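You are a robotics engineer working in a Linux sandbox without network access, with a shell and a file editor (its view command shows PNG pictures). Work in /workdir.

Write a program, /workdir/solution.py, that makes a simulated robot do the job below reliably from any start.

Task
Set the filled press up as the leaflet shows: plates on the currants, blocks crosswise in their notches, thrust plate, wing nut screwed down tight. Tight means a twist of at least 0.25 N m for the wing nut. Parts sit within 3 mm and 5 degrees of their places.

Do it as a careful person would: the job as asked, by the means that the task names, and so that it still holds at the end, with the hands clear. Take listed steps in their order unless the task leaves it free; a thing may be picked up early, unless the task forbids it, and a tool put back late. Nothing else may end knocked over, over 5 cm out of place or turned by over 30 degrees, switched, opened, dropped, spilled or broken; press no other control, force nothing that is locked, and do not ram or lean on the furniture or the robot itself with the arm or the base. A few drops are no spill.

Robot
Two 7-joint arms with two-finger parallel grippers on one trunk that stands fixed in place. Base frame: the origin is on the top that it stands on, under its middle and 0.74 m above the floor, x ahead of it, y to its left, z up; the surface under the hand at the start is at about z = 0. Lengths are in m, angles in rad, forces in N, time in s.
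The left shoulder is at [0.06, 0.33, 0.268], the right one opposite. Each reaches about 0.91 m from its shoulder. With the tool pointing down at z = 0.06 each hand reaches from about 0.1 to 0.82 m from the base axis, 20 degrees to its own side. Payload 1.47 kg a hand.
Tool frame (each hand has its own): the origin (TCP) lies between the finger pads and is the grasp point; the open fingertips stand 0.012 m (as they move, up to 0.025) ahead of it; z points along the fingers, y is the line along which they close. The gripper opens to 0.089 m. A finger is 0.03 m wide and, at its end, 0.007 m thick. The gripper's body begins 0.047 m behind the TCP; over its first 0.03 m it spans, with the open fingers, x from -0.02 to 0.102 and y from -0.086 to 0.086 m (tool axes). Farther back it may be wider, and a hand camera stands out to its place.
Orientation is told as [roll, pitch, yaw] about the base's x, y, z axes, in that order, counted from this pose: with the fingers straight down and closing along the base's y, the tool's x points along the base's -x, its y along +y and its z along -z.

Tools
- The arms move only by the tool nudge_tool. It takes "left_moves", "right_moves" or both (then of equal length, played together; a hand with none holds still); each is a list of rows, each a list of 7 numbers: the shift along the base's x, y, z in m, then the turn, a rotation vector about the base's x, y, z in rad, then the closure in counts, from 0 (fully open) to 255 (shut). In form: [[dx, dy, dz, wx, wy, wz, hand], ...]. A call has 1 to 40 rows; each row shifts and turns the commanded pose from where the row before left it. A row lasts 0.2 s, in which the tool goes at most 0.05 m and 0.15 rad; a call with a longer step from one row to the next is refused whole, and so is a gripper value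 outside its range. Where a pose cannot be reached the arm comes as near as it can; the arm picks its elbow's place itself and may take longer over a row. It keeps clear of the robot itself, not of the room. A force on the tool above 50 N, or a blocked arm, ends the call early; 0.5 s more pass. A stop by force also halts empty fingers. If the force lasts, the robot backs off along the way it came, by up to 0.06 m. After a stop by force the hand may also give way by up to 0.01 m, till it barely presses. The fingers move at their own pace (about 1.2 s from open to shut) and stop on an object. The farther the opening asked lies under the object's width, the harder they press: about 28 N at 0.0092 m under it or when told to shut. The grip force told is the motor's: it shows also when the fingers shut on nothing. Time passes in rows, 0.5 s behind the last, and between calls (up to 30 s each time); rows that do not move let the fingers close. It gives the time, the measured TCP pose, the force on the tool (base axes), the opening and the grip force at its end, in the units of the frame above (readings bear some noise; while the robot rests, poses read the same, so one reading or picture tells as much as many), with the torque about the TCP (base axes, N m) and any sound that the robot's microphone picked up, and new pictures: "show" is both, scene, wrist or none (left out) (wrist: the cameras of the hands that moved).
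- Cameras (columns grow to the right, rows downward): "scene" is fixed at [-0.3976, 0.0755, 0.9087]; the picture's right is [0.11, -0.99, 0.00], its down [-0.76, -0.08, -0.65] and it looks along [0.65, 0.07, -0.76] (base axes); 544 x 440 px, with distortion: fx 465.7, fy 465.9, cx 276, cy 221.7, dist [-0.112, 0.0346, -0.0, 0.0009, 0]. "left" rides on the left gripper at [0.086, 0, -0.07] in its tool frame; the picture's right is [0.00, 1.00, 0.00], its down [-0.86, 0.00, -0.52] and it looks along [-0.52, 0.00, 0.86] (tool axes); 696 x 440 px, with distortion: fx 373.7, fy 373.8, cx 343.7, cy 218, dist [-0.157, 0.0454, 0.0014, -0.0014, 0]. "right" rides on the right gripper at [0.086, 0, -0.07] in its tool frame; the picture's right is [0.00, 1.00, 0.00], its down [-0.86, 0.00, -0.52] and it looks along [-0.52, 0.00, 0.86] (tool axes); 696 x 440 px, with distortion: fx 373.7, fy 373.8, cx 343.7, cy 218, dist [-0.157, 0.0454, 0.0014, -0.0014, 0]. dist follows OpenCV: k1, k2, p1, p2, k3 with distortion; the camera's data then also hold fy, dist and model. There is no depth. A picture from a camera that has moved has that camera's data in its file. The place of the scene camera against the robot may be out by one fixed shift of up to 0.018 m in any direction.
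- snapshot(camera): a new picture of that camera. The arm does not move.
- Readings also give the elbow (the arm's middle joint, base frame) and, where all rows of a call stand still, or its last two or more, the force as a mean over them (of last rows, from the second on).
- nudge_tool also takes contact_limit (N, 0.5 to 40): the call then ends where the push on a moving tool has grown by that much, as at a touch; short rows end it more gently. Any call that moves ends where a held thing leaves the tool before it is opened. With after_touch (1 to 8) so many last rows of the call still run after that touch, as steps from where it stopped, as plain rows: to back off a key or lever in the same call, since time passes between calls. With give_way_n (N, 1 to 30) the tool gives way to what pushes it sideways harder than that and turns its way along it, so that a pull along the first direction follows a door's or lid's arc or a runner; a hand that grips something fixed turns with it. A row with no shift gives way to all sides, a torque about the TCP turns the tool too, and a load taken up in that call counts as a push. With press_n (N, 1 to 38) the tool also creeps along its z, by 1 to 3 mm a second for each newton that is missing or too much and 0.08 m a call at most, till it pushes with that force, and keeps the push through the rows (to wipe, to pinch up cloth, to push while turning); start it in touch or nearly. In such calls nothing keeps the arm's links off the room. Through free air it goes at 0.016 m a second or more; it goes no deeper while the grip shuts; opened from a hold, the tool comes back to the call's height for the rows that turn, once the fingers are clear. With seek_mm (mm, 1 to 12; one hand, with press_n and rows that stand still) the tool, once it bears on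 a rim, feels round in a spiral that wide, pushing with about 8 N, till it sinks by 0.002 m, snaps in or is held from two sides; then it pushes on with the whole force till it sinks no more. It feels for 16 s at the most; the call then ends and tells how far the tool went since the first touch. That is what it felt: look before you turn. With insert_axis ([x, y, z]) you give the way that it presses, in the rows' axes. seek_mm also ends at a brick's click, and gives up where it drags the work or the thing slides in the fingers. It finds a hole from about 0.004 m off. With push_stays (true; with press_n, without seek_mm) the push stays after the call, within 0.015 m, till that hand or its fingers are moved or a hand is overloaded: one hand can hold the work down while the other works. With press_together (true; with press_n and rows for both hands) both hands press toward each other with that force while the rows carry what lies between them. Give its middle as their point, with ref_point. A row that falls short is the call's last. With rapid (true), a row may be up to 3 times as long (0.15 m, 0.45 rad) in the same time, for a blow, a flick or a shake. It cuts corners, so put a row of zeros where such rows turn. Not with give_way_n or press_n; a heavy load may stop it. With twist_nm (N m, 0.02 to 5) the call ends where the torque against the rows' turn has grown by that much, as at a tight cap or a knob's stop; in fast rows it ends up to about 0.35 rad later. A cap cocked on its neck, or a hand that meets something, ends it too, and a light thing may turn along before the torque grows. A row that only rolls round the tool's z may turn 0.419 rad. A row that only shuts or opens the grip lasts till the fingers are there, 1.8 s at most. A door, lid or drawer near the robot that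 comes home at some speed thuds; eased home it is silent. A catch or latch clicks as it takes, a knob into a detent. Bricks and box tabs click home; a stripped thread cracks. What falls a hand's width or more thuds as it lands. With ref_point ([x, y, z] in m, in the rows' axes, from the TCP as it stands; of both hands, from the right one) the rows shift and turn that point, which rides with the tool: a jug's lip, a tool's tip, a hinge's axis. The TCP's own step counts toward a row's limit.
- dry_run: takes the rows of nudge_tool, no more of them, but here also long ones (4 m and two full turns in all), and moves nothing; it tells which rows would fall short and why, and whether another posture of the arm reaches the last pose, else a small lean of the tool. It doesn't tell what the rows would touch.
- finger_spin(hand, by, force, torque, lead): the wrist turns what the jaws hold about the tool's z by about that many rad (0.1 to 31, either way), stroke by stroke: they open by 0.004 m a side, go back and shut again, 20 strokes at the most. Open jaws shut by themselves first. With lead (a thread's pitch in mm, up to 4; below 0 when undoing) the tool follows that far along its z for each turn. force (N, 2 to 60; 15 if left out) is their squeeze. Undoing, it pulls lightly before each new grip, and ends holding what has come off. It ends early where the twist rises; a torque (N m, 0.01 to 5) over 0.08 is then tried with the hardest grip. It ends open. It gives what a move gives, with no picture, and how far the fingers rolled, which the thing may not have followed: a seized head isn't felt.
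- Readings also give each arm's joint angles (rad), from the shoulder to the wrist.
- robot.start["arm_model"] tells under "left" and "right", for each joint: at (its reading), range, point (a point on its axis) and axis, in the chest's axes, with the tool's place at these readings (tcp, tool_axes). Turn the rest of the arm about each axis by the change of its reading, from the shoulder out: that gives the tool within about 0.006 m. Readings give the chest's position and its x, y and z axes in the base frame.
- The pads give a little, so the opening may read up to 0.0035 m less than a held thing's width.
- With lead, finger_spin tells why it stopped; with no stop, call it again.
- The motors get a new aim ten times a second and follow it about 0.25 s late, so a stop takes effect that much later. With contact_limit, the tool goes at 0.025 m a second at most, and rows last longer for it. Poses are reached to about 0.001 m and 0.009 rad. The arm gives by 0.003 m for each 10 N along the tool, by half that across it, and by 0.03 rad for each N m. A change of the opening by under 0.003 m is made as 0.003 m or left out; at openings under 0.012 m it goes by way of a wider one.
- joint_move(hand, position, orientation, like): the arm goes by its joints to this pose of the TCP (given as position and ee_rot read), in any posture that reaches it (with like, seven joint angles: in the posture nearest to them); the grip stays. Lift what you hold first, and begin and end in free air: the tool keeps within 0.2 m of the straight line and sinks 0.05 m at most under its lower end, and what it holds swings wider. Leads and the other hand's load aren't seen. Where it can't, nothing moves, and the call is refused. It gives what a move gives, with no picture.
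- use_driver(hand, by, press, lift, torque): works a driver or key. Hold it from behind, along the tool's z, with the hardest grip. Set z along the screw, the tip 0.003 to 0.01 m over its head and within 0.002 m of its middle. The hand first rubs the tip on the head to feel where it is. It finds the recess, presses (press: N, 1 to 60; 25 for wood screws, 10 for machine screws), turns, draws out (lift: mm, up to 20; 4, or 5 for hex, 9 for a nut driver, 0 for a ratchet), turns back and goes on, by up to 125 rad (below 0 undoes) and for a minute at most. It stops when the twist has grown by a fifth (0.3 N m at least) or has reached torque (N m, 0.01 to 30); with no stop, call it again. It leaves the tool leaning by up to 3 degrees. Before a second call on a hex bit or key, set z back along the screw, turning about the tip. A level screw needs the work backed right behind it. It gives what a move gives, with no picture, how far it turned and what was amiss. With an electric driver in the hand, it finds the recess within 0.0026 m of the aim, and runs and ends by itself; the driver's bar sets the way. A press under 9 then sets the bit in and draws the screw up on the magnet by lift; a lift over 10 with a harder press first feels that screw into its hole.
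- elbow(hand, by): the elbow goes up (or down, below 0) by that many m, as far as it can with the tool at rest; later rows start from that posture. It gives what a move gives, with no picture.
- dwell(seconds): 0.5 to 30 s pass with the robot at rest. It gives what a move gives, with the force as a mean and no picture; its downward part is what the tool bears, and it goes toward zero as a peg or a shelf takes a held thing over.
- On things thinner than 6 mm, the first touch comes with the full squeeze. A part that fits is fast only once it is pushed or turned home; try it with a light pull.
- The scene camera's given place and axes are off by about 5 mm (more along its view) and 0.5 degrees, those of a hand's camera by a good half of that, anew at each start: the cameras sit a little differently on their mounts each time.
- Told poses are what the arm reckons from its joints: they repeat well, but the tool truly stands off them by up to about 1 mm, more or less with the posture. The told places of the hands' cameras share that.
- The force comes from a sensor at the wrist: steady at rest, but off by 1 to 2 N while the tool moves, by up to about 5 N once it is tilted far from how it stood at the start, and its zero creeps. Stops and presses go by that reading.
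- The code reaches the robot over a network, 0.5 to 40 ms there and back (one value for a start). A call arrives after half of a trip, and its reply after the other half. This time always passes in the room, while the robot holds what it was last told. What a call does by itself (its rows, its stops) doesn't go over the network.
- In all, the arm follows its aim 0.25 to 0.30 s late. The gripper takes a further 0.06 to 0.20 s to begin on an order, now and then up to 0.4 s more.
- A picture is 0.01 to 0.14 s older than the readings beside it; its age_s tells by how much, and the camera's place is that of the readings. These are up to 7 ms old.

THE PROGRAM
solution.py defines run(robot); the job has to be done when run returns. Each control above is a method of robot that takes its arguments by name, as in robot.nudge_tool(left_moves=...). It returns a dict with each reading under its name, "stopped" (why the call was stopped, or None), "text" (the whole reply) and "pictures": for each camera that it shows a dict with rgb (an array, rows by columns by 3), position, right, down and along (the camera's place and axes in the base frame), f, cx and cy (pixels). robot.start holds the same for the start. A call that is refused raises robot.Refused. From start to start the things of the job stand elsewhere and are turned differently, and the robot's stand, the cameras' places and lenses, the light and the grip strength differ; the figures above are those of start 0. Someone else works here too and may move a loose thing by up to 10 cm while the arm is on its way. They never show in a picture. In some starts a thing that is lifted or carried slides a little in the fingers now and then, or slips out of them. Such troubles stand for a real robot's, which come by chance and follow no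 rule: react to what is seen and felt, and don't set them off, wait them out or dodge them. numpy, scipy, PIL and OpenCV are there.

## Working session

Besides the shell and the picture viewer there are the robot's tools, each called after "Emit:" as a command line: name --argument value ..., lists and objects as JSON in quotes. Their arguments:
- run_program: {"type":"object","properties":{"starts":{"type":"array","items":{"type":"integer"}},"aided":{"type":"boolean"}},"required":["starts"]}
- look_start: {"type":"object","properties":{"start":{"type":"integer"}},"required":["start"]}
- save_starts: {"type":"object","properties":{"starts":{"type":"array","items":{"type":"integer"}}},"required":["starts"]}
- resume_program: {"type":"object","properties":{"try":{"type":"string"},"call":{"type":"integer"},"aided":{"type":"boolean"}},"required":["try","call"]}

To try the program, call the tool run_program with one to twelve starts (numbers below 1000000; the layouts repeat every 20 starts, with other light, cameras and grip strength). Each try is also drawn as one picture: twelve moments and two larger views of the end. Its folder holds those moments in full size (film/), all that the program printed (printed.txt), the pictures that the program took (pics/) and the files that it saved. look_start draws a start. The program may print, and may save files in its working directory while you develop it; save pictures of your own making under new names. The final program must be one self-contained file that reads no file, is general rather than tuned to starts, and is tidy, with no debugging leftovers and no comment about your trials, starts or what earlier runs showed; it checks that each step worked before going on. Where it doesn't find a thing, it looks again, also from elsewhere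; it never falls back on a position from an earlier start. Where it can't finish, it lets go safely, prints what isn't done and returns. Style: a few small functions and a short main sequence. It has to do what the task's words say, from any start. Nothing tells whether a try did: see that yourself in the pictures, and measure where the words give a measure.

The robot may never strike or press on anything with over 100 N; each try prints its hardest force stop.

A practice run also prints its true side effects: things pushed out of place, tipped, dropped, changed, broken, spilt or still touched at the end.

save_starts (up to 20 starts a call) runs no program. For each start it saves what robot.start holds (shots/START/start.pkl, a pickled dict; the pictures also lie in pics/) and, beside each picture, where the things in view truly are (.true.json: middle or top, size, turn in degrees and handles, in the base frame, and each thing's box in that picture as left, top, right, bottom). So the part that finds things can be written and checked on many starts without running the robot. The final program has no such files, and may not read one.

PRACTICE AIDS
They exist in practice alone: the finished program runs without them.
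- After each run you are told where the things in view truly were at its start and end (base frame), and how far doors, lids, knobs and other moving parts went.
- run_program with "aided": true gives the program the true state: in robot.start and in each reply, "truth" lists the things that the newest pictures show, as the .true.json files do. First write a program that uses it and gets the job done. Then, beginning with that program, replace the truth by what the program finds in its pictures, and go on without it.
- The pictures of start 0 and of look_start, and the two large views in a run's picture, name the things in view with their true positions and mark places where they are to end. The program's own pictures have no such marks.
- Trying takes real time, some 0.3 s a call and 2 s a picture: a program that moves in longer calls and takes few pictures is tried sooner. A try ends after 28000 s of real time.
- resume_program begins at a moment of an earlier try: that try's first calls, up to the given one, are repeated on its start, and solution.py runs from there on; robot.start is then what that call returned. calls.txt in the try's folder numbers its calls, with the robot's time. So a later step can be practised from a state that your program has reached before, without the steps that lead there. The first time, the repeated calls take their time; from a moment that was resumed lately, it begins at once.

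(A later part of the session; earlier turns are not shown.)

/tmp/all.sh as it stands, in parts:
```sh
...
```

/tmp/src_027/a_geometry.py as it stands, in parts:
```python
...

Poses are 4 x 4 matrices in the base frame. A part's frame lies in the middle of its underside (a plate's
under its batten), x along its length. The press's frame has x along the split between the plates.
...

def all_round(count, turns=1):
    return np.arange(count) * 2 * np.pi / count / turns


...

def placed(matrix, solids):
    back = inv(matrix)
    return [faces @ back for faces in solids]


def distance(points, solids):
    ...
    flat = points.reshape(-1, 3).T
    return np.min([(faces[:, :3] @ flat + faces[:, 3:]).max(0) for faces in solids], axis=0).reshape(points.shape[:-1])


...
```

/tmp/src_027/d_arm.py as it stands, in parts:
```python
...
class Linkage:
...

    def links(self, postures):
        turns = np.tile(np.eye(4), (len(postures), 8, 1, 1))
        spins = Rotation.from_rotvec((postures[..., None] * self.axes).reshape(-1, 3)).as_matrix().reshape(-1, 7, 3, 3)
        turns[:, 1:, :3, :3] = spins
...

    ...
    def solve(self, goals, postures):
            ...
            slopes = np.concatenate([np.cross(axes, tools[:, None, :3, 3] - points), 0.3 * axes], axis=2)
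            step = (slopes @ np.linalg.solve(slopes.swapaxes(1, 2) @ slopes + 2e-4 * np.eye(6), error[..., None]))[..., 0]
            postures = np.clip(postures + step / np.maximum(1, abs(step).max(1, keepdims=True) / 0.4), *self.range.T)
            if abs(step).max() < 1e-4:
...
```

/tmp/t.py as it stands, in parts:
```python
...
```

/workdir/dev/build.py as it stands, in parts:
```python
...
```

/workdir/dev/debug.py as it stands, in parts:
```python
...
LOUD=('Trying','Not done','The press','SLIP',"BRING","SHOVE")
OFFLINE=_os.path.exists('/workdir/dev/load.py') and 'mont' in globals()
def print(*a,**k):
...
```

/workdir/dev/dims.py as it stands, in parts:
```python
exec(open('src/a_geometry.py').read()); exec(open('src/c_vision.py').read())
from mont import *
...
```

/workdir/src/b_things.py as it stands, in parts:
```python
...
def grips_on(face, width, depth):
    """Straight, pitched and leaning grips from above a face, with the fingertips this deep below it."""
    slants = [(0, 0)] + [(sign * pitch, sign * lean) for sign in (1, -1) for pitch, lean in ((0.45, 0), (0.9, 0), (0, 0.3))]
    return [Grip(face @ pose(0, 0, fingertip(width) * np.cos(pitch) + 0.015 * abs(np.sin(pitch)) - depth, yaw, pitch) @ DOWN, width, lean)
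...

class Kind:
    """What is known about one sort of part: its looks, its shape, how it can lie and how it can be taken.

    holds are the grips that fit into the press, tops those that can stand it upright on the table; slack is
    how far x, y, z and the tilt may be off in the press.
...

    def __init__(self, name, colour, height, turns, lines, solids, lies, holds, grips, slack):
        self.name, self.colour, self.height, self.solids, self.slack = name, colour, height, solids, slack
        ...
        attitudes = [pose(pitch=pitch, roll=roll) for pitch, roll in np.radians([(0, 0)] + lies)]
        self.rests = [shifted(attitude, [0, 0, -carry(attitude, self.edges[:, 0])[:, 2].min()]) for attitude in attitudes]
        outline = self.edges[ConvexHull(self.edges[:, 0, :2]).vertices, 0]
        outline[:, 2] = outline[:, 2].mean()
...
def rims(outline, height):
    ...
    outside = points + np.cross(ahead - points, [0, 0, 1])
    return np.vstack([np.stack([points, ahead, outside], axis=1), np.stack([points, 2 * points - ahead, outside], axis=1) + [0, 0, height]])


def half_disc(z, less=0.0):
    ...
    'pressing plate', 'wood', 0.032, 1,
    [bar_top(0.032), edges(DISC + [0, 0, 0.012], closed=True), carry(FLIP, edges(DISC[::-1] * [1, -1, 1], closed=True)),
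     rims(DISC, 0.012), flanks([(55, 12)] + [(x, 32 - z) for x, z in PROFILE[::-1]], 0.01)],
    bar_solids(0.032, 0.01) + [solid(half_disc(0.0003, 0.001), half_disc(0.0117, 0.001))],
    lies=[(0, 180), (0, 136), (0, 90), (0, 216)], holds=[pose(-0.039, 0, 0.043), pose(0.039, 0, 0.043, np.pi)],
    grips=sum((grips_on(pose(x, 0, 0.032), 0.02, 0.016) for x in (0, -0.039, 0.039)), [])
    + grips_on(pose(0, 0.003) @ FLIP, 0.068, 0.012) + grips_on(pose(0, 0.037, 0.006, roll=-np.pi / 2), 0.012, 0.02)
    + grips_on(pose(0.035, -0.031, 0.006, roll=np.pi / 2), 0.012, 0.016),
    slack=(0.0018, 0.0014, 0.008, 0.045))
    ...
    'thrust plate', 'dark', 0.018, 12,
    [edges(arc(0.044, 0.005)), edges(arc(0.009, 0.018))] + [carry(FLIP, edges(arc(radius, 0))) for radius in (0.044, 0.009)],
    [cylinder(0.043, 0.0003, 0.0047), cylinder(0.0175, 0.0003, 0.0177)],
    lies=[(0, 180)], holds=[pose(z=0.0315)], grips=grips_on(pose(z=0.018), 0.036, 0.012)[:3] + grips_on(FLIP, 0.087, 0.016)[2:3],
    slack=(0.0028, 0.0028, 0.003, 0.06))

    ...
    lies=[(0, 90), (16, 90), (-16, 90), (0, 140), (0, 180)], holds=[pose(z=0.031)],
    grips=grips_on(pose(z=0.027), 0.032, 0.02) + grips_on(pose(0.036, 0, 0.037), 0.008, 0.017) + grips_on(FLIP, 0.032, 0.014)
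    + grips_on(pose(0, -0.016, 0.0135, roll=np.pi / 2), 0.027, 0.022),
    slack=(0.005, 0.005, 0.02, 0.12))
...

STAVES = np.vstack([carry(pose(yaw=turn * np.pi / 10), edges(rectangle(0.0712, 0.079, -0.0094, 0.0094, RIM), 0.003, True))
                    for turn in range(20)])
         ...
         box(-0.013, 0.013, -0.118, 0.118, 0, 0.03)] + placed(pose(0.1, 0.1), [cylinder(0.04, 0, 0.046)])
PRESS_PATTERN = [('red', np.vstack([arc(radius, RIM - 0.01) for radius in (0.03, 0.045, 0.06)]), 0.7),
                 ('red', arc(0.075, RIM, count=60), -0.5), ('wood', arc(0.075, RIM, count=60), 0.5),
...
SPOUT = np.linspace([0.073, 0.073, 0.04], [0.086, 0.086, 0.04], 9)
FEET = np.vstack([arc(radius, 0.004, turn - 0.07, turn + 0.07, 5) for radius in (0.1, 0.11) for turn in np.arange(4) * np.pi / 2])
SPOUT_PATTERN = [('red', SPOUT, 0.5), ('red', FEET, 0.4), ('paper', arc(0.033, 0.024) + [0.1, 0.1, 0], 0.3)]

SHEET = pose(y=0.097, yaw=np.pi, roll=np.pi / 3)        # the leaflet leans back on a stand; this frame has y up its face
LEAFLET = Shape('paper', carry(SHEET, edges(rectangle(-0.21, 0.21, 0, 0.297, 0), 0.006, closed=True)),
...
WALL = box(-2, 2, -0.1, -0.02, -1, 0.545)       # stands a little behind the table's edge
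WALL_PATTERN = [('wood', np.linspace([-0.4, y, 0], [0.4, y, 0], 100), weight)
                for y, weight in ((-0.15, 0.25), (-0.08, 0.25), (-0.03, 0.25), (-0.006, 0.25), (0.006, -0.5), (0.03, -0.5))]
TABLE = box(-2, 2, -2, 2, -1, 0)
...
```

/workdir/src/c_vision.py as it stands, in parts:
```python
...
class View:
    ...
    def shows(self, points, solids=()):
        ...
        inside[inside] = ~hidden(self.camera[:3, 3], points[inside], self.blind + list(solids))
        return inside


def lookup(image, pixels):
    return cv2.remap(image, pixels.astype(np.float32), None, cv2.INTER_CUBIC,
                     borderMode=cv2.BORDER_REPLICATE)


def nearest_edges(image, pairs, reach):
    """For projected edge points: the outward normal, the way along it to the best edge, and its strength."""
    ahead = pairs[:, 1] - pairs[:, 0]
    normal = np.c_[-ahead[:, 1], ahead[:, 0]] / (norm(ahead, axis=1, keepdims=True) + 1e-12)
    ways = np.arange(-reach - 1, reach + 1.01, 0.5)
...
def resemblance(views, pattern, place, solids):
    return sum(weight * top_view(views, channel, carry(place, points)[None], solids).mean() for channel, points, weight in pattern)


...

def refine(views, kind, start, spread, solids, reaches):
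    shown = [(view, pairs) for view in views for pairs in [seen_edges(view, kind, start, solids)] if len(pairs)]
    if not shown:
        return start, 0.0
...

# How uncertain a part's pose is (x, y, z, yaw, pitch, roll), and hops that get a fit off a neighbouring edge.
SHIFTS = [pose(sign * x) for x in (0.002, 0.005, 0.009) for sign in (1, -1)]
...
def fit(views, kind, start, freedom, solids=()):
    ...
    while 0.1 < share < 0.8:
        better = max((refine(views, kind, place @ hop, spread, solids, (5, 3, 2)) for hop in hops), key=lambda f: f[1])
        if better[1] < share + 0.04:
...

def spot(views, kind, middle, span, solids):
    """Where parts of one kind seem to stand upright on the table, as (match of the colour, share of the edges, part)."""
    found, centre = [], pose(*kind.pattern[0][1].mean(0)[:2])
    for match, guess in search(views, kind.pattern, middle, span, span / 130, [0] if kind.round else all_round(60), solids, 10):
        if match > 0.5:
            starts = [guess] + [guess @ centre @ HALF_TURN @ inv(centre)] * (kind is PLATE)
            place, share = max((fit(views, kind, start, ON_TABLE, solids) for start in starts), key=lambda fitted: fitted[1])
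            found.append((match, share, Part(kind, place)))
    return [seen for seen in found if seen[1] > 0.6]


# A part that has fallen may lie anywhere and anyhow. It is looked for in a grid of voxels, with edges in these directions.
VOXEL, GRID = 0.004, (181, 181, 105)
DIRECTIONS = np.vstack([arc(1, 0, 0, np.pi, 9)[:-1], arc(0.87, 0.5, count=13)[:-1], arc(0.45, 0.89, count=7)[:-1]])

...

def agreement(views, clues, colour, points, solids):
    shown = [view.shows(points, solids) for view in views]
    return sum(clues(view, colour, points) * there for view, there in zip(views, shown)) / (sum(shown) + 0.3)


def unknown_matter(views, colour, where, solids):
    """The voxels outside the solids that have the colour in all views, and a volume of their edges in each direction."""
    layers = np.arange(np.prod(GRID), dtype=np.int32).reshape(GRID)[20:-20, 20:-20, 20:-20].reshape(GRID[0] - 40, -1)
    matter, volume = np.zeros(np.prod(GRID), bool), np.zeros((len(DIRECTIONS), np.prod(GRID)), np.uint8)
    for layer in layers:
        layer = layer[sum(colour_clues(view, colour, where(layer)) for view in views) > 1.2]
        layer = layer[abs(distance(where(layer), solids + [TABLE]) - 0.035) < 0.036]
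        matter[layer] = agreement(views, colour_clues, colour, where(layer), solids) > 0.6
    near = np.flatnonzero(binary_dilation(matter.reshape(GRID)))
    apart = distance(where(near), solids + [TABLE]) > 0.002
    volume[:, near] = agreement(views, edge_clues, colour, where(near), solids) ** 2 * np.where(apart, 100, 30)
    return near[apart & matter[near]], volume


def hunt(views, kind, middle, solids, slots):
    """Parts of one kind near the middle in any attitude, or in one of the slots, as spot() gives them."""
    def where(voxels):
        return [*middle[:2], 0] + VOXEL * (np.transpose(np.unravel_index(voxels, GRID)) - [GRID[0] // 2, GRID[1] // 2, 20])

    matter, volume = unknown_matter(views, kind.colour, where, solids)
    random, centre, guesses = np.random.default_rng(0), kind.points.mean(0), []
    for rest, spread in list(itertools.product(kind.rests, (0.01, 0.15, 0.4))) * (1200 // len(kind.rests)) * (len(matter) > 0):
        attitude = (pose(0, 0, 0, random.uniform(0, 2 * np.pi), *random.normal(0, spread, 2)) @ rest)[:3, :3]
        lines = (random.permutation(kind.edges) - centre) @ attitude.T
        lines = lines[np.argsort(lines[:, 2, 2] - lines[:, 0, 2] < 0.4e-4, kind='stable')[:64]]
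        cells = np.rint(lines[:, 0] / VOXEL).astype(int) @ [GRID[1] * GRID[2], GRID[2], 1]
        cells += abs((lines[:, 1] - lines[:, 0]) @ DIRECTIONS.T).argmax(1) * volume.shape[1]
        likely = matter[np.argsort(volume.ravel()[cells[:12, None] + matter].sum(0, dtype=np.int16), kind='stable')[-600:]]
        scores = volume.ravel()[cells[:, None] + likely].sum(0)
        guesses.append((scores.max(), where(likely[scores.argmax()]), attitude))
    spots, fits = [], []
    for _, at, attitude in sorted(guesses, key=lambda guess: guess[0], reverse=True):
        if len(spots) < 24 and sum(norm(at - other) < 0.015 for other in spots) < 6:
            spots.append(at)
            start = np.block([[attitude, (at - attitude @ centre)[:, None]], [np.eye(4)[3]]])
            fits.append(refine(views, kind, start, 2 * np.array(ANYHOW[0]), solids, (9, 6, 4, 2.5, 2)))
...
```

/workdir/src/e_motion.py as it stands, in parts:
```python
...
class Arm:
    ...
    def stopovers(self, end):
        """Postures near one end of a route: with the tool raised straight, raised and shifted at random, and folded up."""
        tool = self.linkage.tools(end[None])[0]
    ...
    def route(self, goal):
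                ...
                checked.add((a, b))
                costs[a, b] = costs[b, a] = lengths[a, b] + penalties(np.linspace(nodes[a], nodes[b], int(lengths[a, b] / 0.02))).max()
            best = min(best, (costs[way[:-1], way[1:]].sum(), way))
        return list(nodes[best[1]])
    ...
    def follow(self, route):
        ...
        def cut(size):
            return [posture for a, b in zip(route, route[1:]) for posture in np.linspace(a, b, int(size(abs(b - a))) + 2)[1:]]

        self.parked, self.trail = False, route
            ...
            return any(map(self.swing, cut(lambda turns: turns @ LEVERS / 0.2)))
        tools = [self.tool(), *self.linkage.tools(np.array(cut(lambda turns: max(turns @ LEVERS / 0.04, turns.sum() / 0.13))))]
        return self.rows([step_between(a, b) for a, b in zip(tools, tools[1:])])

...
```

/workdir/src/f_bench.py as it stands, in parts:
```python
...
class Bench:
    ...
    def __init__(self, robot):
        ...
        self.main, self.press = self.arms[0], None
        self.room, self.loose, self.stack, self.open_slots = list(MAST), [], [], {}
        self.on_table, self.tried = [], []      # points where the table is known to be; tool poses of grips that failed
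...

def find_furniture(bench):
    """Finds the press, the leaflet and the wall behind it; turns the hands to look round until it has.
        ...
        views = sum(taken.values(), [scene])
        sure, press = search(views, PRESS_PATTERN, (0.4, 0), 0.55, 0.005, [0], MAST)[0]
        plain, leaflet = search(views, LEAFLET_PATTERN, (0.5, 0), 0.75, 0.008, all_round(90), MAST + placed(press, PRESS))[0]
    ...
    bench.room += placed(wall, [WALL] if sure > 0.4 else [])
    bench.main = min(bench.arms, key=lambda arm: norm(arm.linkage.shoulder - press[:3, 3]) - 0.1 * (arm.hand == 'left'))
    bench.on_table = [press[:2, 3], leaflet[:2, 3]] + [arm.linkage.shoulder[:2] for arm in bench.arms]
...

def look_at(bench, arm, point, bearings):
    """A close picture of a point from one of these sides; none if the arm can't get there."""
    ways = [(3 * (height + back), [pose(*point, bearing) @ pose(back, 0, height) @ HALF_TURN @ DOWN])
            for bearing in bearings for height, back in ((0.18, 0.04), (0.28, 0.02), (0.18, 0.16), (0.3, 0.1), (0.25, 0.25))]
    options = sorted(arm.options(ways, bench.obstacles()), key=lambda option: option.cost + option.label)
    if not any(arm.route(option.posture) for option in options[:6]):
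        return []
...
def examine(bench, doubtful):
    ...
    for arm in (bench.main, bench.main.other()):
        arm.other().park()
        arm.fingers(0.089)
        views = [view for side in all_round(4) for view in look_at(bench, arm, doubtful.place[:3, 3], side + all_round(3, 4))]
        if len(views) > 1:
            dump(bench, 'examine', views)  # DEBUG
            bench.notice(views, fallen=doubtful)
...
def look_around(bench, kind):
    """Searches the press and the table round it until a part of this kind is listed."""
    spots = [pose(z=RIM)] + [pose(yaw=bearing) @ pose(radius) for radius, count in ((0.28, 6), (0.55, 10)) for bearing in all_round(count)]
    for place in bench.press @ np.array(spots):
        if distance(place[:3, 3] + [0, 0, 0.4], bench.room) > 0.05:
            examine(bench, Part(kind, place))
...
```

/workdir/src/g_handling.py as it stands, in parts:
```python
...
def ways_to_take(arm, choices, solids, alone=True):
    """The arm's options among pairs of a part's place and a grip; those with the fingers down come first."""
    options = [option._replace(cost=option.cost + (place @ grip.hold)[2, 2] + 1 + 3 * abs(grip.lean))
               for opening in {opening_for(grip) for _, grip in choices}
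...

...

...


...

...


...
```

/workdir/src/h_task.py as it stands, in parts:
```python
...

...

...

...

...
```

```bash
cd /workdir; rm -rf /tmp/src_028; cp -r src /tmp/src_028; cat > /tmp/e.py <<'E'
import sys; sys.path.insert(0,'/workdir/dev')
from edit import edit
edit('a_geometry.py',
('''Poses are 4 x 4 matrices''','''The hands' cameras find the press and the parts by fitting their shapes to the pictures. The nearer hand then takes
one part after the other, sees how it sits in the fingers, lowers it till it touches, and checks where it lies.

Poses are 4 x 4 matrices'''),
('''def all_round(count, turns=1):
''','''def all_round(count, turns=1):
    """Evenly spread angles round the circle, or round 1 / turns of it."""
'''),
('''def placed(matrix, solids):
''','''def placed(matrix, solids):
    """The solids, moved to a pose."""
'''),
('''    return np.min([(faces[:, :3] @ flat + faces[:, 3:]).max(0) for faces in solids], axis=0).reshape(points.shape[:-1])
''','''    gaps = [(faces[:, :3] @ flat + faces[:, 3:]).max(0) for faces in solids]
    return np.min(gaps, axis=0).reshape(points.shape[:-1])
'''))

edit('b_things.py',
(("    slants = [(0, 0)] +","class Kind:"),'''    slants = [(0, 0), (0.45, 0), (0.9, 0), (0, 0.3), (-0.45, 0), (-0.9, 0), (0, -0.3)]
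    grips = []
    for yaw, (pitch, lean) in itertools.product((0, np.pi), slants):
        height = fingertip(width) * np.cos(pitch) + 0.015 * abs(np.sin(pitch)) - depth
        grips.append(Grip(face @ pose(0, 0, height, yaw, pitch) @ DOWN, width, lean))
    return grips


'''),
(("    holds are the grips that fit","    def __init__(self, name"),'''    turns is how many ways round it looks the same; lies are the pitch and roll, in degrees, at which it may come
    to rest besides upright. holds are the grips that fit into the press, tops those that can stand it upright on
    the table. slack is how far x, y, z and the tilt may be off in the press.
    """

'''),
('''        self.rests = [shifted(attitude, [0, 0, -carry(attitude, self.edges[:, 0])[:, 2].min()]) for attitude in attitudes]
''','''        self.rests = [pose(z=-carry(attitude, self.edges[:, 0])[:, 2].min()) @ attitude for attitude in attitudes]
'''),
('''    return np.vstack([np.stack([points, ahead, outside], axis=1), np.stack([points, 2 * points - ahead, outside], axis=1) + [0, 0, height]])
''','''    return np.vstack([np.stack([points, ahead, outside], axis=1),
                      np.stack([points, 2 * points - ahead, outside], axis=1) + [0, 0, height]])
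'''),
('''    [bar_top(0.032), edges(DISC + [0, 0, 0.012], closed=True), carry(FLIP, edges(DISC[::-1] * [1, -1, 1], closed=True)),
     rims(DISC, 0.012), flanks(''','''    [bar_top(0.032), edges(DISC + [0, 0, 0.012], closed=True),
     carry(FLIP, edges(DISC[::-1] * [1, -1, 1], closed=True)), rims(DISC, 0.012),
     flanks('''),
('''    + grips_on(pose(0, 0.003) @ FLIP, 0.068, 0.012) + grips_on(pose(0, 0.037''','''    + grips_on(pose(0, 0.003) @ FLIP, 0.068, 0.012)
    + grips_on(pose(0, 0.037'''),
('''edges(arc(0.009, 0.018))] + [carry(FLIP, edges(arc(radius, 0))) for radius in (0.044, 0.009)],''',
 '''edges(arc(0.009, 0.018))]
    + [carry(FLIP, edges(arc(radius, 0))) for radius in (0.044, 0.009)],'''),
('''holds=[pose(z=0.0315)], grips=''','''holds=[pose(z=0.0315)],
    grips='''),
('''0.008, 0.017) + grips_on(FLIP, 0.032, 0.014)
    + grips_on(pose(0, -0.016''','''0.008, 0.017)
    + grips_on(FLIP, 0.032, 0.014) + grips_on(pose(0, -0.016'''),
(("STAVES = np.vstack","PRESS_PATTERN = "),'''def solids_of(parts):
    return [faces for part in parts for faces in part.solids()]


# The fixed things. A pattern lists level points that should have a colour (weight above 0) or should not (below 0).
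STAVE = edges(rectangle(0.0712, 0.079, -0.0094, 0.0094, RIM), 0.003, closed=True)
STAVES = np.vstack([carry(pose(yaw=yaw), STAVE) for yaw in all_round(20)])
SPINDLE = solid(arc(0.009, 0, count=21), arc(0.009, SPINDLE_TOP - 0.004, count=21), arc(0.005, SPINDLE_TOP, count=21))
PRESS = [SPINDLE, cylinder(0.086, 0, CURRANTS), cylinder(0.1, 0, 0.062), box(-0.118, 0.118, -0.013, 0.013, 0, 0.03),
         box(-0.013, 0.013, -0.118, 0.118, 0, 0.03)] + placed(pose(0.1, 0.1), [cylinder(0.04, 0, 0.046)])
'''),
("for turn in np.arange(4) * np.pi / 2])","for turn in all_round(4)])"),
('''SHEET = pose(y=0.097, yaw=np.pi, roll=np.pi / 3)        # the leaflet leans back on a stand; this frame has y up its face''',
 '''SHEET = pose(y=0.097, yaw=np.pi, roll=np.pi / 3)        # the leaflet leans back on a stand; y runs up its face'''),
('''WALL_PATTERN = [('wood', np.linspace([-0.4, y, 0], [0.4, y, 0], 100), weight)
                for y, weight in ((-0.15''','''WALL_PATTERN = [('wood', np.linspace([-0.4, y, 0], [0.4, y, 0], 100), weight) for y, weight in (
    (-0.15'''))

edit('c_vision.py',
('''    return cv2.remap(image, pixels.astype(np.float32), None, cv2.INTER_CUBIC,
                     borderMode=cv2.BORDER_REPLICATE)''','''    return cv2.remap(image, pixels.astype(np.float32), None, cv2.INTER_CUBIC, borderMode=cv2.BORDER_REPLICATE)'''),
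('''.mean() for channel, points, weight in pattern)''','''.mean()
               for channel, points, weight in pattern)'''),
('''def refine(views, kind, start, spread, solids, reaches):
''','''def refine(views, kind, start, spread, solids, reaches):
    """One descent from start to the nearest edges; gives the pose and the share of the edges that fit."""
'''),
('''# How uncertain a part's pose is''','''def best_of(fits):
    return max(fits, key=lambda fitted: fitted[1])


# How uncertain a part's pose is'''),
("better = max((refine(views, kind, place @ hop, spread, solids, (5, 3, 2)) for hop in hops), key=lambda f: f[1])",
 "better = best_of(refine(views, kind, place @ hop, spread, solids, (5, 3, 2)) for hop in hops)"),
(("def spot(views","VOXEL, GRID"),'''def spot(views, kind, middle, span, solids):
    """The parts of one kind that seem to stand upright on the table, each as (colour match, edge share, part)."""
    found, centre = [], pose(*kind.pattern[0][1].mean(0)[:2])
    yaws = [0] if kind.round else all_round(60)
    for match, guess in search(views, kind.pattern, middle, span, span / 130, yaws, solids, most=10):
        if match > 0.5:
            starts = [guess, guess @ centre @ HALF_TURN @ inv(centre)] if kind is PLATE else [guess]
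            place, share = best_of(fit(views, kind, start, ON_TABLE, solids) for start in starts)
            found.append((match, share, Part(kind, place)))
    return [seen for seen in found if seen[1] > 0.6]


# A fallen part may lie anywhere and anyhow. It is looked for in a grid of voxels, with edges in these directions.
'''),
(("def agreement(views","\0") if 0 else open('/workdir/src/c_vision.py').read().split("def agreement(views")[1],''', clues, colour, points, solids):
    """The mean of the clues over those views that show each point."""
    shown = [view.shows(points, solids) for view in views]
    return sum(clues(view, colour, points) * there for view, there in zip(views, shown)) / (sum(shown) + 0.3)


def voxel_points(middle, voxels):
    cells = np.transpose(np.unravel_index(voxels, GRID)) - [GRID[0] // 2, GRID[1] // 2, 20]
    return [*middle[:2], 0] + VOXEL * cells


def unknown_matter(views, colour, middle, solids):
    """The voxels outside the solids that have the colour in all views, and their edges' strength by direction."""
    layers = np.arange(np.prod(GRID), dtype=np.int32).reshape(GRID)[20:-20, 20:-20, 20:-20].reshape(GRID[0] - 40, -1)
    matter, volume = np.zeros(np.prod(GRID), bool), np.zeros((len(DIRECTIONS), np.prod(GRID)), np.uint8)
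    for layer in layers:
        layer = layer[sum(colour_clues(view, colour, voxel_points(middle, layer)) for view in views) > 1.2]
        layer = layer[abs(distance(voxel_points(middle, layer), solids + [TABLE]) - 0.035) < 0.036]
        matter[layer] = agreement(views, colour_clues, colour, voxel_points(middle, layer), solids) > 0.6
    near = np.flatnonzero(binary_dilation(matter.reshape(GRID)))
    points = voxel_points(middle, near)
    apart = distance(points, solids + [TABLE]) > 0.002
    volume[:, near] = agreement(views, edge_clues, colour, points, solids) ** 2 * np.where(apart, 100, 30)
    return near[apart & matter[near]], volume


def rough_poses(views, kind, middle, solids):
    """Tries a part in many attitudes on the unknown matter; gives the poses that match best, a few for each spot."""
    matter, volume = unknown_matter(views, kind.colour, middle, solids)
    if not len(matter):
        return []
    random, centre, guesses = np.random.default_rng(0), kind.points.mean(0), []
    for rest, spread in list(itertools.product(kind.rests, (0.01, 0.15, 0.4))) * (1200 // len(kind.rests)):
        attitude = pose(0, 0, 0, random.uniform(0, 2 * np.pi), *random.normal(0, spread, 2)) @ rest
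        lines = (random.permutation(kind.edges) - centre) @ attitude[:3, :3].T
        lines = lines[np.argsort(lines[:, 2, 2] - lines[:, 0, 2] < 0.4e-4, kind='stable')[:64]]
        cells = np.rint(lines[:, 0] / VOXEL).astype(int) @ [GRID[1] * GRID[2], GRID[2], 1]
        cells += abs((lines[:, 1] - lines[:, 0]) @ DIRECTIONS.T).argmax(1) * volume.shape[1]
        scores = volume.ravel()[cells[:12, None] + matter].sum(0, dtype=np.int16)
        likely = matter[np.argsort(scores, kind='stable')[-600:]]
        scores = volume.ravel()[cells[:, None] + likely].sum(0)
        guesses.append((scores.max(), voxel_points(middle, likely[scores.argmax()]), attitude))
    spots, poses = [], []
    for _, at, attitude in sorted(guesses, key=lambda guess: guess[0], reverse=True):
        if len(spots) < 24 and sum(norm(at - other) < 0.015 for other in spots) < 6:
            spots.append(at)
            poses.append(shifted(attitude, at - carry(attitude, centre)))
    return poses


def hunt(views, kind, middle, solids, slots):
    """Parts of one kind near the middle in any attitude, or in one of the slots, as spot() gives them."""
    def judged(place, share):
        gaps = distance(carry(place, kind.edges[:, 0]), solids + [TABLE])       # a part neither floats nor sinks in
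        witnesses = sum(len(seen_edges(view, kind, place, solids)) > 0 for view in views)
        return place, (share - 10 * max(abs(gaps.min()) - 0.005, 0)) * np.mean(gaps > -0.004) * (witnesses > 1)

    fits = [judged(*refine(views, kind, start, 2 * np.array(ANYHOW[0]), solids, (9, 6, 4, 2.5, 2)))
            for start in rough_poses(views, kind, middle, solids)]
    starts = [place for place, _ in sorted(fits, key=lambda fitted: -fitted[1])[:5]] + slots
    fits = [judged(*fit(views, kind, start, ANYHOW, solids)) for start in starts]
    print('  hunted', [('%.2f' % share, mm(place)) for place, share in fits if share > 0.4])  # DEBUG
    return [(1, share, Part(kind, place)) for place, share in fits if share > 0.6]
'''))

edit('d_arm.py',
('''            step = (slopes @ np.linalg.solve(slopes.swapaxes(1, 2) @ slopes + 2e-4 * np.eye(6), error[..., None]))[..., 0]
''','''            damped = slopes.swapaxes(1, 2) @ slopes + 2e-4 * np.eye(6)
            step = (slopes @ np.linalg.solve(damped, error[..., None]))[..., 0]
'''),
('''    def links(self, postures):
''','''    def links(self, postures):
        """How each link has moved from where it is when the arm stands straight up."""
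'''))

edit('e_motion.py',
('''"""Postures near one end of a route: with the tool raised straight, raised and shifted at random, and folded up."""''',
 '''"""Postures near one end of a route: the tool raised straight, raised and shifted at random, and folded up."""'''),
('''                costs[a, b] = costs[b, a] = lengths[a, b] + penalties(np.linspace(nodes[a], nodes[b], int(lengths[a, b] / 0.02))).max()
''','''                between = np.linspace(nodes[a], nodes[b], int(lengths[a, b] / 0.02))
                costs[a, b] = costs[b, a] = lengths[a, b] + penalties(between).max()
'''),
('''            return [posture for a, b in zip(route, route[1:]) for posture in np.linspace(a, b, int(size(abs(b - a))) + 2)[1:]]
''','''            return np.vstack([np.linspace(a, b, int(size(abs(b - a))) + 2)[1:] for a, b in zip(route, route[1:])])
'''),
('''        tools = [self.tool(), *self.linkage.tools(np.array(cut(lambda turns: max(turns @ LEVERS / 0.04, turns.sum() / 0.13))))]
''','''        tools = [self.tool(), *self.linkage.tools(cut(lambda turns: max(turns @ LEVERS / 0.04, turns.sum() / 0.13)))]
'''))
E
python3 /tmp/e.py; sed -n '/^def agreement/,/^def voxel/p' src/c_vision.py
```

```text
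def agreement(views, clues, colour, points, solids):
    """The mean of the clues over those views that show each point."""
    shown = [view.shows(points, solids) for view in views]
    return sum(clues(view, colour, points) * there for view, there in zip(views, shown)) / (sum(shown) + 0.3)


def voxel_points(middle, voxels):
```

```bash
cd /workdir; cat > /tmp/e.py <<'E'
import sys; sys.path.insert(0,'/workdir/dev')
from edit import edit
edit('c_vision.py',
('''def spot(views, kind''','''def find_again(views, part, solids, thorough):
    """Fits a part near its old place. One that stood flat on the table is taken to do so still, at least at first."""
    flat = part.place[2, 2] > 0.999 and abs(part.place[2, 3]) < 0.001
    place, share = fit(views, part.kind, part.place, ON_TABLE if flat else ANYHOW, solids)
    if flat and thorough and share <= 0.5:
        return fit(views, part.kind, part.place, ANYHOW, solids)
    return place, share


def spot(views, kind'''),
('''        return inside

''','''        return inside

    def shows_plainly(self, part, solids):
        near = norm((part.place - self.camera)[:3, 3]) < 0.5
        return near and self.shows(part.points() + [0, 0, 0.002], solids).mean() > 0.9

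    def patch(self):
        """The middle and the half width of the patch of table that the picture shows."""
        eye, along = self.camera[:3, 3], self.camera[:3, 2]
        return eye + along * eye[2] / max(-along[2], 0.6), min(0.5, 1.3 * eye[2])

'''))

edit('f_bench.py',
(("        self.room, self.loose, self.stack","def find_furniture"),'''        self.room, self.loose, self.stack = list(MAST), [], []
        self.open_slots = {}        # by kind: where the present step's parts are still to go
        self.on_table = []          # points where the table is known to be
        self.tried = []             # tool poses of grips that have failed

    def call(self, control, **arguments):
        """Works a control, and tells whether it was stopped. Raises Trouble if a held part has been lost."""
        self.state = getattr(self.robot, control)(**arguments)
        for arm in self.arms:
            if arm.held and arm.reading('grip_width') < arm.held_width - 0.005:
                lost, arm.held = arm.held, None
                x, y = (arm.tool() @ lost.place)[:2, 3]
                over_press = norm(self.press[:2, 3] - [x, y]) < 0.11
                self.loose.append(Part(lost.kind, pose(x, y, RIM if over_press else 0), sure=False))
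                print('SLIP', lost.kind.name, N, mm(arm.tool() @ lost.place))  # DEBUG
                raise Trouble(f'the {lost.kind.name} slipped out of the fingers')
        return bool(self.state['stopped'])

    def on_press(self, part):
        x, y, z = carry(inv(self.press), part.points().mean(0))
        return np.hypot(x, y) < 0.11 and z > 0.1

    def spindle(self):
        return placed(self.press, [SPINDLE])

    def standing(self):
        """Everything but the table and the loose parts."""
        press = [] if self.press is None else placed(self.press, PRESS)
        return self.room + press + solids_of(self.stack)

    def obstacles(self, but=None):
        rim = [] if self.press is None else placed(self.press, [cylinder(0.086, 0, RIM)])
        return [TABLE] + rim + self.standing() + solids_of(part for part in self.loose if part is not but)

    def notice(self, views, wanted=None, fallen=None):
        """Brings the list of loose parts up to date with pictures, which have to show the wanted part.

        The fallen part is looked for all round its place, in any attitude.
        """
        solids = self.standing()
        middle, span = (fallen.place[:3, 3], 0.3) if fallen else views[0].patch()
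        found = [seen for kind in KINDS for seen in spot(views, kind, middle, span, solids)]
        for part in list(self.loose):
            sought = part in (wanted, fallen)
            if sought or (part.sure and any(view.shows_plainly(part, solids) for view in views)):
                self.loose.remove(part)
                place, share = find_again(views, part, solids, part is wanted)
                if share > 0.5:
                    part.place, part.sure = place, True
                    found.append((1.1, share, part))
                elif not sought:
                    found.append((0.8, 0.5, part))
        found = [seen for seen in found if has_its_colour(views, seen[2], solids)]
        if fallen:
            solids += solids_of(part for _, share, part in found if share > 0.7)
            hunted = hunt(views, fallen.kind, middle, solids, self.open_slots.get(fallen.kind, []))
            found += [seen for seen in hunted if has_its_colour(views, seen[2], solids)]
        self.take_in(found)

    def take_in(self, found):
        """Lists those of the found parts that are within reach and in no other's place, the likeliest first."""
        for match, share, part in sorted(found, key=lambda seen: -0.5 * seen[0] - seen[1]):
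            near = min(norm(part.place[:3, 3] - arm.linkage.shoulder) for arm in self.arms) < 0.95
            if near and match + share > 1.25 and not any(map(part.overlaps, self.loose + self.stack)):
                self.loose.append(part)
                self.on_table.append(part.place[:2, 3])


'''),
(("        sure, press = search(views, PRESS_PATTERN","    bench.main = min("),'''        press_match, press = search(views, PRESS_PATTERN, (0.4, 0), 0.55, 0.005, [0], MAST)[0]
        in_front = MAST + placed(press, PRESS)
        leaflet_match, leaflet = search(views, LEAFLET_PATTERN, (0.5, 0), 0.75, 0.008, all_round(90), in_front)[0]
        print('furniture', press_match, leaflet_match)  # DEBUG
        if press_match > 0.4 and leaflet_match > 0.95:
            break
    if press_match < 0.4 or leaflet_match < 0.8:
        raise Trouble('the press and its leaflet are not to be seen')
    bench.press, bench.room = press, placed(leaflet, LEAFLET.solids) + MAST
    yaws = numbers(leaflet)[3] + np.radians(np.arange(-25, 26))
    wall_match, wall = search(views[1:], WALL_PATTERN, leaflet[:2, 3], 0.8, 0.006, yaws, bench.standing())[0]
    print('wall', wall_match, mm(inv(wall) @ press))  # DEBUG
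    bench.room += placed(wall, [WALL] if wall_match > 0.4 else [])
'''),
(("def look_at(","    options = sorted(arm.options"),'''def look_at(bench, arm, point, bearings):
    """A close picture of a point from one of these sides; none if the arm can't get there."""
    stands = (0.18, 0.04), (0.28, 0.02), (0.18, 0.16), (0.3, 0.1), (0.25, 0.25)
    ways = [(3 * (height + back), [pose(*point, bearing) @ pose(back, 0, height) @ HALF_TURN @ DOWN])
            for bearing in bearings for height, back in stands]
'''),
('''        views = [view for side in all_round(4) for view in look_at(bench, arm, doubtful.place[:3, 3], side + all_round(3, 4))]
''','''        views = [view for side in all_round(4)
                 for view in look_at(bench, arm, doubtful.place[:3, 3], side + all_round(3, 4))]
'''),
('''    spots = [pose(z=RIM)] + [pose(yaw=bearing) @ pose(radius) for radius, count in ((0.28, 6), (0.55, 10)) for bearing in all_round(count)]
    for place in bench.press @ np.array(spots):
''','''    rings = [pose(yaw=yaw) @ pose(radius) for radius, count in ((0.28, 6), (0.55, 10)) for yaw in all_round(count)]
    for place in bench.press @ np.array([pose(z=RIM)] + rings):
'''))

edit('g_handling.py',
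(("    options = [option._replace(cost=option.cost + (place","def release"),'''    options = []
    for opening in {opening_for(grip) for _, grip in choices}:
        ways = [(choice, approach(*choice)) for choice in choices if opening_for(choice[1]) == opening]
        for cost, (place, grip), posture in arm.options(ways, solids, opening, alone):
            slant = (place @ grip.hold)[2, 2] + 1 + 3 * abs(grip.lean)
            options.append(Option(cost + slant, (place, grip), posture))
    return sorted(options, key=lambda option: option.cost)


def ways_to(bench, arm, part, grips):
    """The arm's options to take a loose part from above, but not where it has failed twice."""
    choices = [(part.place, grip) for grip in grips if (part.place @ grip.hold)[2, 2] < -0.3
               and sum(abs(part.place @ grip.hold - tool).max() < 0.05 for tool in bench.tried) < 2]
    return ways_to_take(arm, choices, bench.obstacles(part))


'''),
("    hover, low, tool = approach(place, grip)","    _, low, tool = approach(place, grip)"),
('''    stack = [faces for part in bench.stack for faces in part.solids()]
    share, press, _ = fit_staves([view], bench.press, [0.001, 0.001, 0.001, 0.003] + [1e-6] * 6, stack + solids)
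''','''    spread = [0.001, 0.001, 0.001, 0.003] + [1e-6] * 6
    share, press, _ = fit_staves([view], bench.press, spread, solids_of(bench.stack) + solids)
'''),
(("    place, share = max((fit([view], part.kind, start, ANYHOW","    part.place, part.sure = inv(drift"),
'''    place, share = best_of(fit([view], part.kind, start, ANYHOW, bench.spindle()) for start in (part.place, *slots))
'''),
('''        if seen.kind is part.kind and norm(step_between(expected.place, seen.place @ turn) * [10, 10, 10, 1, 1, 1]) < 0.3:
''','''        off = step_between(expected.place, seen.place @ turn) / [0.03, 0.03, 0.03, 0.3, 0.3, 0.3]
        if seen.kind is part.kind and norm(off) < 1:
'''),
(('''    """How much bare table there is round each spot''',"def put_aside"),'''    """How much bare table there is round each spot; the table reaches a little beyond where things have stood."""
    fence = ConvexHull(bench.on_table).equations
    rooms = [distance(spots, bench.obstacles(but)[1:]), 0.07 - (spots[:, :2] @ fence[:, :2].T + fence[:, 2]).max(1)]
    return np.min(rooms + [norm((spots - arm.linkage.shoulder)[:, :2], axis=1) - 0.12 for arm in bench.arms], axis=0)


def free_places(bench, kind):
    """Places on the bare table, with the main hand's cost of taking a part there."""
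    spots = carry(bench.press, np.vstack([arc(radius, 0.02, count=25)[1:] for radius in (0.21, 0.27, 0.33, 0.39)]))
    rooms = {(x, y): room for (x, y, _), room in zip(spots, room_at(bench, spots)) if room > 0.055}
    choices = [(pose(x, y, 0, yaw), kind.holds[0]) for x, y in rooms for yaw in all_round(6)]
    return {id(place): (place, cost + 40 * max(0.085 - rooms[tuple(place[:2, 3])], 0))
            for cost, (place, _), _ in reversed(ways_to_take(bench.main, choices, bench.obstacles()))}.values()


'''),
('''        tools = [(place @ turn @ rest @ inv(part.place), cost) for place, cost in places for turn in part.kind.turns[:2]]
''','''        tools = [(place @ turn @ rest @ inv(part.place), cost)
                 for place, cost in places for turn in part.kind.turns[:2]]
'''),
('''    return (gaps - balls[:, 3:] - coming[:, 3]).min() > 0.002 and one.hold[:3, 2] @ other.hold[:3, 2] < 0.4 and not other.lean
''','''    from_another_side = one.hold[:3, 2] @ other.hold[:3, 2] < 0.4
    return from_another_side and not other.lean and (gaps - balls[:, 3:] - coming[:, 3]).min() > 0.002
'''),
('''    ways = [(cost + 3 * place[2, 3] + (norm((place - bench.press)[:2, 3]) < 0.17), [place @ inv(part.place)]) for cost, (place, _), _ in taking]
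''','''    ways = [(cost + 3 * place[2, 3] + (norm((place - bench.press)[:2, 3]) < 0.17), [place @ inv(part.place)])
            for cost, (place, _), _ in taking]
'''),
('''            options = ways_to_take(taker, [(giver.tool() @ part.place, grip) for grip in grips], bench.obstacles(), alone=False)
''','''            choices = [(giver.tool() @ part.place, grip) for grip in grips]
            options = ways_to_take(taker, choices, bench.obstacles(), alone=False)
'''),
(("def pushes(","    arm.other().park()\n    arm.fingers(0)"),'''def pushes(bench, part):
    """Ways for the shut fingers to push a part along the table, labelled with the room gained, start and shift."""
    points = part.points()
    for yaw in numbers(part.place)[3] + all_round(16):
        frame = pose(*points.mean(0)[:2], 0.008, yaw)
        rooms = [room_at(bench, points + way * frame[:3, 0], part).min() for way in (0, 0.02, 0.05, 0.09)]
        behind, shift = frame @ pose(carry(inv(frame), points)[:, 0].min() - 0.02), 0.1 * frame[:3, 0]
        if min(rooms) >= min(rooms[0], 0.002):
            for turn, pitch, spin in itertools.product(all_round(4), (0, 0.5), all_round(4)):
                start = behind @ pose(yaw=turn, pitch=pitch) @ pose(z=fingertip(0), yaw=spin) @ DOWN
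                yield (rooms[-1], start, shift), [start @ pose(z=-0.08), start, shifted(start, shift)]


def shove(bench, part):
    """Pushes a part that no grip can get at into the open."""
    def price(option):
        return option.cost - 40 * option.label[0]

    ways = [] if bench.on_press(part) else list(pushes(bench, part))
    choices = {arm: sorted(arm.options(ways, bench.obstacles(part), 0.001, True), key=price) for arm in bench.arms}
    part.sure = False
    if not any(choices.values()):
        raise Trouble(f'neither hand can get at the {part.kind.name}')
    arm = min(filter(choices.get, choices), key=lambda arm: price(choices[arm][0]))
'''),
("    _, start, shift = arm.travel(options)","    _, start, shift = arm.travel(choices[arm])"),
('''            tops = part.kind.tops
            grips = [grip for grip in part.kind.grips if any(fit_together(grip, top) for top in tops)] if tipped else tops
''','''            grips = part.kind.tops
            if tipped:
                grips = [grip for grip in part.kind.grips if any(fit_together(grip, top) for top in part.kind.tops)]
'''))

edit('h_task.py',
(("STROKE, PLAY","def attempt"),'''STROKE = np.pi      # how far one stroke turns the nut
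PLAY = 0.6          # how far the open fingers turn before they meet its wings
TWIST = 0.5         # N m, twice what counts as tight


'''),
('''    measure_held(arm, placed(bench.press, [SPINDLE]))
    arm.glide''','''    measure_held(arm, bench.spindle())
    arm.glide'''),
("view = measure_held(arm, placed(bench.press, [SPINDLE]))","view = measure_held(arm, bench.spindle())"),
(("    view, spindle = bench.main.look()","    print('  nut'"),'''    views, spindle = [bench.main.look()], bench.spindle()
    starts = [bench.press @ pose(z=SPINDLE_TOP - down, yaw=yaw) for yaw in all_round(20, 2) for down in (0.006, 0.016)]
    start, _ = best_of(refine(views, NUT, start, ANYHOW[0], spindle, (9, 5, 3, 2)) for start in starts)
    nut.place, share = fit(views, NUT, start, ANYHOW, spindle)
'''),
(("def screw_down","def fasten"),'''def run_down(bench, tool):
    """Drives the nut's wings round with the open fingers, stroke by stroke from this pose, until it bears."""
    arm = bench.main
    for _ in range(20):
        arm.glide(shifted(tool, OVER_WINGS))
        if arm.glide(tool, 0.005, contact_limit=5):
            arm.back_off(0.08)
            raise Trouble('the fingers came down on the wing nut')
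        if turn_nut(bench, STROKE + PLAY, 0.145, twist_nm=0.25):
            return
        turn_nut(bench, -PLAY, 0.31)
        arm.move(OVER_WINGS)
        turn_nut(bench, -STROKE, 0.4)


def tighten(arm):
    """Turns on in small steps; tells whether the twist has been reached."""
    for _ in range(40):
        arm.rows([[0, 0, 0, 0, 0, -0.015]] * 2 + [np.zeros(6)] * 2)
        print('  twist', arm.reading('torque'), N)  # DEBUG
        if arm.reading('torque')[2] > TWIST:
            return True
    return False


def screw_down(bench, nut, seat):
    """Screws the started nut down; tells whether it is tight and at the height of its seat."""
    arm, yaw = bench.main, see_nut(bench, nut)[3] - 0.36
    tools = [pose(*bench.press[:2, 3], seat + 0.029, yaw + half) @ DOWN for half in (0, np.pi)]
    ways = [(tool, [shifted(tool, OVER_WINGS)] + [tool @ pose(yaw=turn) for turn in np.linspace(0, STROKE + PLAY, 4)])
            for tool in tools]
    arm.fingers(0.056)
    run_down(bench, arm.travel(arm.options(ways, bench.room)))
    tight = tighten(arm)
    turn_nut(bench, -0.4, 0.1)
    arm.back_off(0.08)
    return abs(see_nut(bench, nut)[2] - seat) < 0.003 and tight


'''),
("TWIST = 0.5         # N m, twice what counts as tight\n","TWIST = 0.5         # N m, twice what counts as tight\nOVER_WINGS = 0, 0, 0.05\n"),
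(("    to_do = ['the plates'","\0") if 0 else open('/workdir/src/h_task.py').read().split("    bench = Bench(robot)\n")[1],'''    to_do = ['plates', 'first blocks', 'second blocks', 'third blocks', 'thrust plate', 'wing nut']
    try:
        attempt(bench, survey)
        for _ in build(bench):
            to_do.pop(0)
        print('The press is set up and the wing nut is tight.')
    except Impasse as impasse:
        print(f'Not done: {", ".join(to_do)}; {impasse}.')
    finally:
        withdraw(bench)
'''))
E
python3 /tmp/e.py; for f in src/*.py; do grep -v "# DEBUG" $f | awk -v f=$(basename $f) 'length>120{print f": "$0}'; done; grep -n "placed(.*SPINDLE\|placed(.*PRESS" src/*.py | cut -c1-150; tail -45 src/h_task.py; cat dev/fake.py
```

```text
src/f_bench.py:35:        return placed(self.press, [SPINDLE])
src/f_bench.py:39:        press = [] if self.press is None else placed(self.press, PRESS)
src/f_bench.py:95:        in_front = MAST + placed(press, PRESS)
src/f_bench.py:114:    solids = list(solids) + placed(press, [SPINDLE])
src/f_bench.py:151:                      key=lambda place: resemblance(views, SPOUT_PATTERN, place, placed(press, PRESS[:3])))
    slot = bench.press @ pose(z=SPINDLE_TOP - 0.004)
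    bench.open_slots = {NUT: [slot @ pose(z=-0.006, yaw=yaw) for yaw in all_round(8, 2)]}
    for part in bench.loose:
        if part.kind is NUT and part.sits_in(slot):
            return screw_down(bench, part, seat)
    if take(bench, NUT):
        start_nut(bench, slot)
    return False


def build(bench):
    """Does the steps of the job in their order, and yields after each."""
    def pair(level, yaw):
        return [bench.press @ pose(z=level, yaw=yaw + half) @ pose(y=NOTCH) for half in (0, np.pi)]

    yield attempt(bench, fill, PLATE, pair(CURRANTS, 0))
    level = np.mean([part.place[2, 3] for part in bench.stack]) + PLATE.height
    for layer in (1, 2, 3):
        yield attempt(bench, fill, BLOCK, pair(level - LAP, layer * np.pi / 2))
        level += BLOCK.height - LAP
    yield attempt(bench, fill, THRUST, [bench.press @ pose(z=level)])
    yield attempt(bench, fasten, level + THRUST.height)


def withdraw(bench):
    """Sets down what the hands still hold, and takes them away from the work."""
    for arm in bench.arms:
        with contextlib.suppress(Trouble, Impasse, bench.robot.Refused):
            if arm.held:
                put_aside(bench, arm)
            arm.park()


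def run(robot):
    bench = Bench(robot)
    to_do = ['plates', 'first blocks', 'second blocks', 'third blocks', 'thrust plate', 'wing nut']
    try:
        attempt(bench, survey)
        for _ in build(bench):
            to_do.pop(0)
        print('The press is set up and the wing nut is tight.')
    except Impasse as impasse:
        print(f'Not done: {", ".join(to_do)}; {impasse}.')
    finally:
        withdraw(bench)
exec(open('/workdir/dev/load.py').read())
class Fake:
    class Refused(Exception): pass
    def __init__(s,i): s.start=start(i); s.s=dict(s.start); s.s['stopped']=None; s.s['text']=''; s.n=0; s.L={h:Linkage(s.start,h) for h in ('left','right')}; s.b=None; s.floor=None
    def joint_move(s,hand,position,orientation,like):
        s.s=dict(s.s); s.s['stopped']=None; s.s[hand+'_position']=position; s.s[hand+'_ee_rot']=orientation; s.s[hand+'_joint angles']=like; s.n+=1; return s.s
    def nudge_tool(s,left_moves=None,right_moves=None,**k):
        h='left' if left_moves else 'right'; s.s=dict(s.s); s.s['stopped']=None; T=pose(*s.s[h+'_position'],*s.s[h+'_ee_rot'][::-1])@DOWN
        rows=left_moves or right_moves; q=[s.s[h+'_joint angles']]; arm=s.b.arms[h=='right']; tot=np.sum(rows,0)
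        if k.get('contact_limit')==3:
            floor=s.floor if s.floor and rows[0][2]>-0.0015 else None
            z=(T@arm.held.place)[2,3]-floor if floor else carry(T,arm.held.points())[:,2].min()
            if z<-tot[2]: rows=[[0,0,-z,0,0,0,rows[0][6]]]; s.s['stopped']='changed by as much'
        if k.get('contact_limit')==7: s.s['stopped']='changed by as much'
        if k.get('twist_nm')==0.25: s.s['stopped']='changed by as much'; s.s[h+'_torque']=[0,0,1]
        for j,r in enumerate(rows):
            T[:3,3]+=r[:3]; T[:3,:3]=Rotation.from_rotvec(r[3:6]).as_matrix()@T[:3,:3]
            if j%4==3 or j==len(rows)-1: q,ok=s.L[h].solve([T],q)
        if not ok[0]: print('  !! nudge short',h,mm(T@DOWN),q[0])
        n=numbers(T@DOWN); s.s[h+'_position']=n[:3]; s.s[h+'_ee_rot']=n[3:][::-1]; s.s[h+'_joint angles']=q[0]; s.s[h+'_grip_width']=0.089*(1-r[6]/255) if r[6]<255 else arm.held_width; s.n+=1
        return s.s
import os
def world(i):
    P,L=pickle.load(open(f'/workdir/dev/world{i}.pkl','rb'))
    r=Fake(i); b=Bench(r); r.b=b; b.press=P; b.room+=placed(L@pose(0.012),LEAFLET.solids)+placed(P@pose(0,0.43,0,np.pi),[WALL])
    K={k.name:k for k in KINDS}
    b.loose=[Part(K[t['name']],pose(*t['centre'][:2],0,np.radians(t['yaw']))@pose(0,-0.003*(t['name']=='pressing plate'))) for t in truth(i) if t['name'] in K]
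    b.on_table=[P[:2,3],L[:2,3]]+[a.linkage.shoulder[:2] for a in b.arms]+[p.place[:2,3] for p in b.loose]
    b.main=min(b.arms, key=lambda arm: norm(arm.linkage.shoulder - P[:3, 3]) - 0.1 * (arm.hand == 'left'))
    for a in b.arms:
        q=a.reading('joint angles'); q[6]-=2.6*np.sign(q[6]); a.swing(q)
    return r,b
def blind():
    """vision replaced by perfect knowledge"""
    g=globals()
    g['fit']=lambda views,kind,start,freedom,solids=():(start,1.0)
    g['drift']=lambda *a:pose()
    g['see_nut']=lambda b,nut:(setattr(nut,'place',pose(*b.press[:2,3],0.216,numbers(nut.place)[3])),numbers(nut.place))[1]
    Bench.notice=lambda *a,**k:None
    Arm.look=lambda s:None
    def ex(b,p): p.sure=True
    g['examine']=ex
    def la(b,k): raise SystemExit('  missing in truth: '+k.name)
    g['look_around']=la
    _lo=lower_onto
    def lo(b,slots,*a): b.robot.floor=slots[0][2,3]; return _lo(b,slots,*a)
    g['lower_onto']=lo
    _tr=Arm.travel
    def tr(s,o):
        try: return _tr(s,o)
        except Trouble: import traceback; _print('     no way:',len(o),[f.name for f in traceback.extract_stack()[-4:-1]],mm(s.tool()@DOWN),s.reading('joint angles'),o[0].posture if o else ''); raise
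    Arm.travel=tr
    _ro=Arm.route; g['ROUTES']=[]
    def ro(s,goal): t=time.time(); w=_ro(s,goal); ROUTES.append((time.time()-t,len(w))); return w
    Arm.route=ro
    _bn=bring_near
    def bn(b,parts):
        try: return _bn(b,parts)
        except Trouble as e:
            if 'neither' in str(e): raise SystemExit('neither '+mm(parts[0].place))
            raise
    g['bring_near']=bn
    _print=g['print']
    g['print']=lambda *a:_print(*a) if str(a[0]).startswith(('Trying','  !!','  put','Not')) else None
```

```bash
cd /workdir; python3 dev/build.py; bash /tmp/all.sh /tmp/t.py | cut -c1-130 | grep -v "^   calls" | tail -40
```

```text
1637 lines
== layout 0 left 10 [350.0 220.0 0.0 | -135.00 0.00 0.00]
== layout 1 left 10 [410.0 220.0 0.0 | -135.00 0.00 0.00]
== layout 2 left 10 [415.0 220.0 0.0 | -135.00 0.00 0.00]
== layout 3 left 10 [415.0 215.0 0.0 | -135.00 0.00 0.00]
== layout 4 left 10 [450.0 -40.0 0.0 | 180.00 0.00 0.00]
== layout 5 left 10 [415.0 220.0 0.0 | -135.00 0.00 0.00]
== layout 6 left 10 [415.0 220.0 0.0 | -135.00 0.00 0.00]
== layout 7 left 10 [450.0 -40.0 0.0 | 180.00 0.00 0.00]
== layout 8 left 10 [415.0 215.0 0.0 | -135.00 0.00 0.00]
== layout 9 left 10 [415.0 225.0 0.0 | -135.00 0.00 0.00]
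== layout 10 left 10 [415.0 220.0 0.0 | -135.00 0.00 0.00]
== layout 11 left 10 [345.0 150.0 0.0 | -135.00 0.00 0.00]
== layout 12 left 10 [380.0 185.0 0.0 | -135.00 0.00 0.00]
== layout 13 left 10 [415.0 220.0 0.0 | -135.00 0.00 0.00]
== layout 14 left 10 [410.0 225.0 0.0 | -135.00 0.00 0.00]
== layout 15 left 10 [415.0 220.0 0.0 | -135.00 0.00 0.00]
== layout 16 left 10 [350.0 220.0 0.0 | -135.00 0.00 0.00]
== layout 17 left 10 [450.0 -35.0 0.0 | 180.00 0.00 0.00]
== layout 18 left 10 [450.0 -45.0 0.0 | 180.00 0.00 0.00]
== layout 19 left 10 [380.0 255.0 0.0 | -135.00 0.00 0.00]
```

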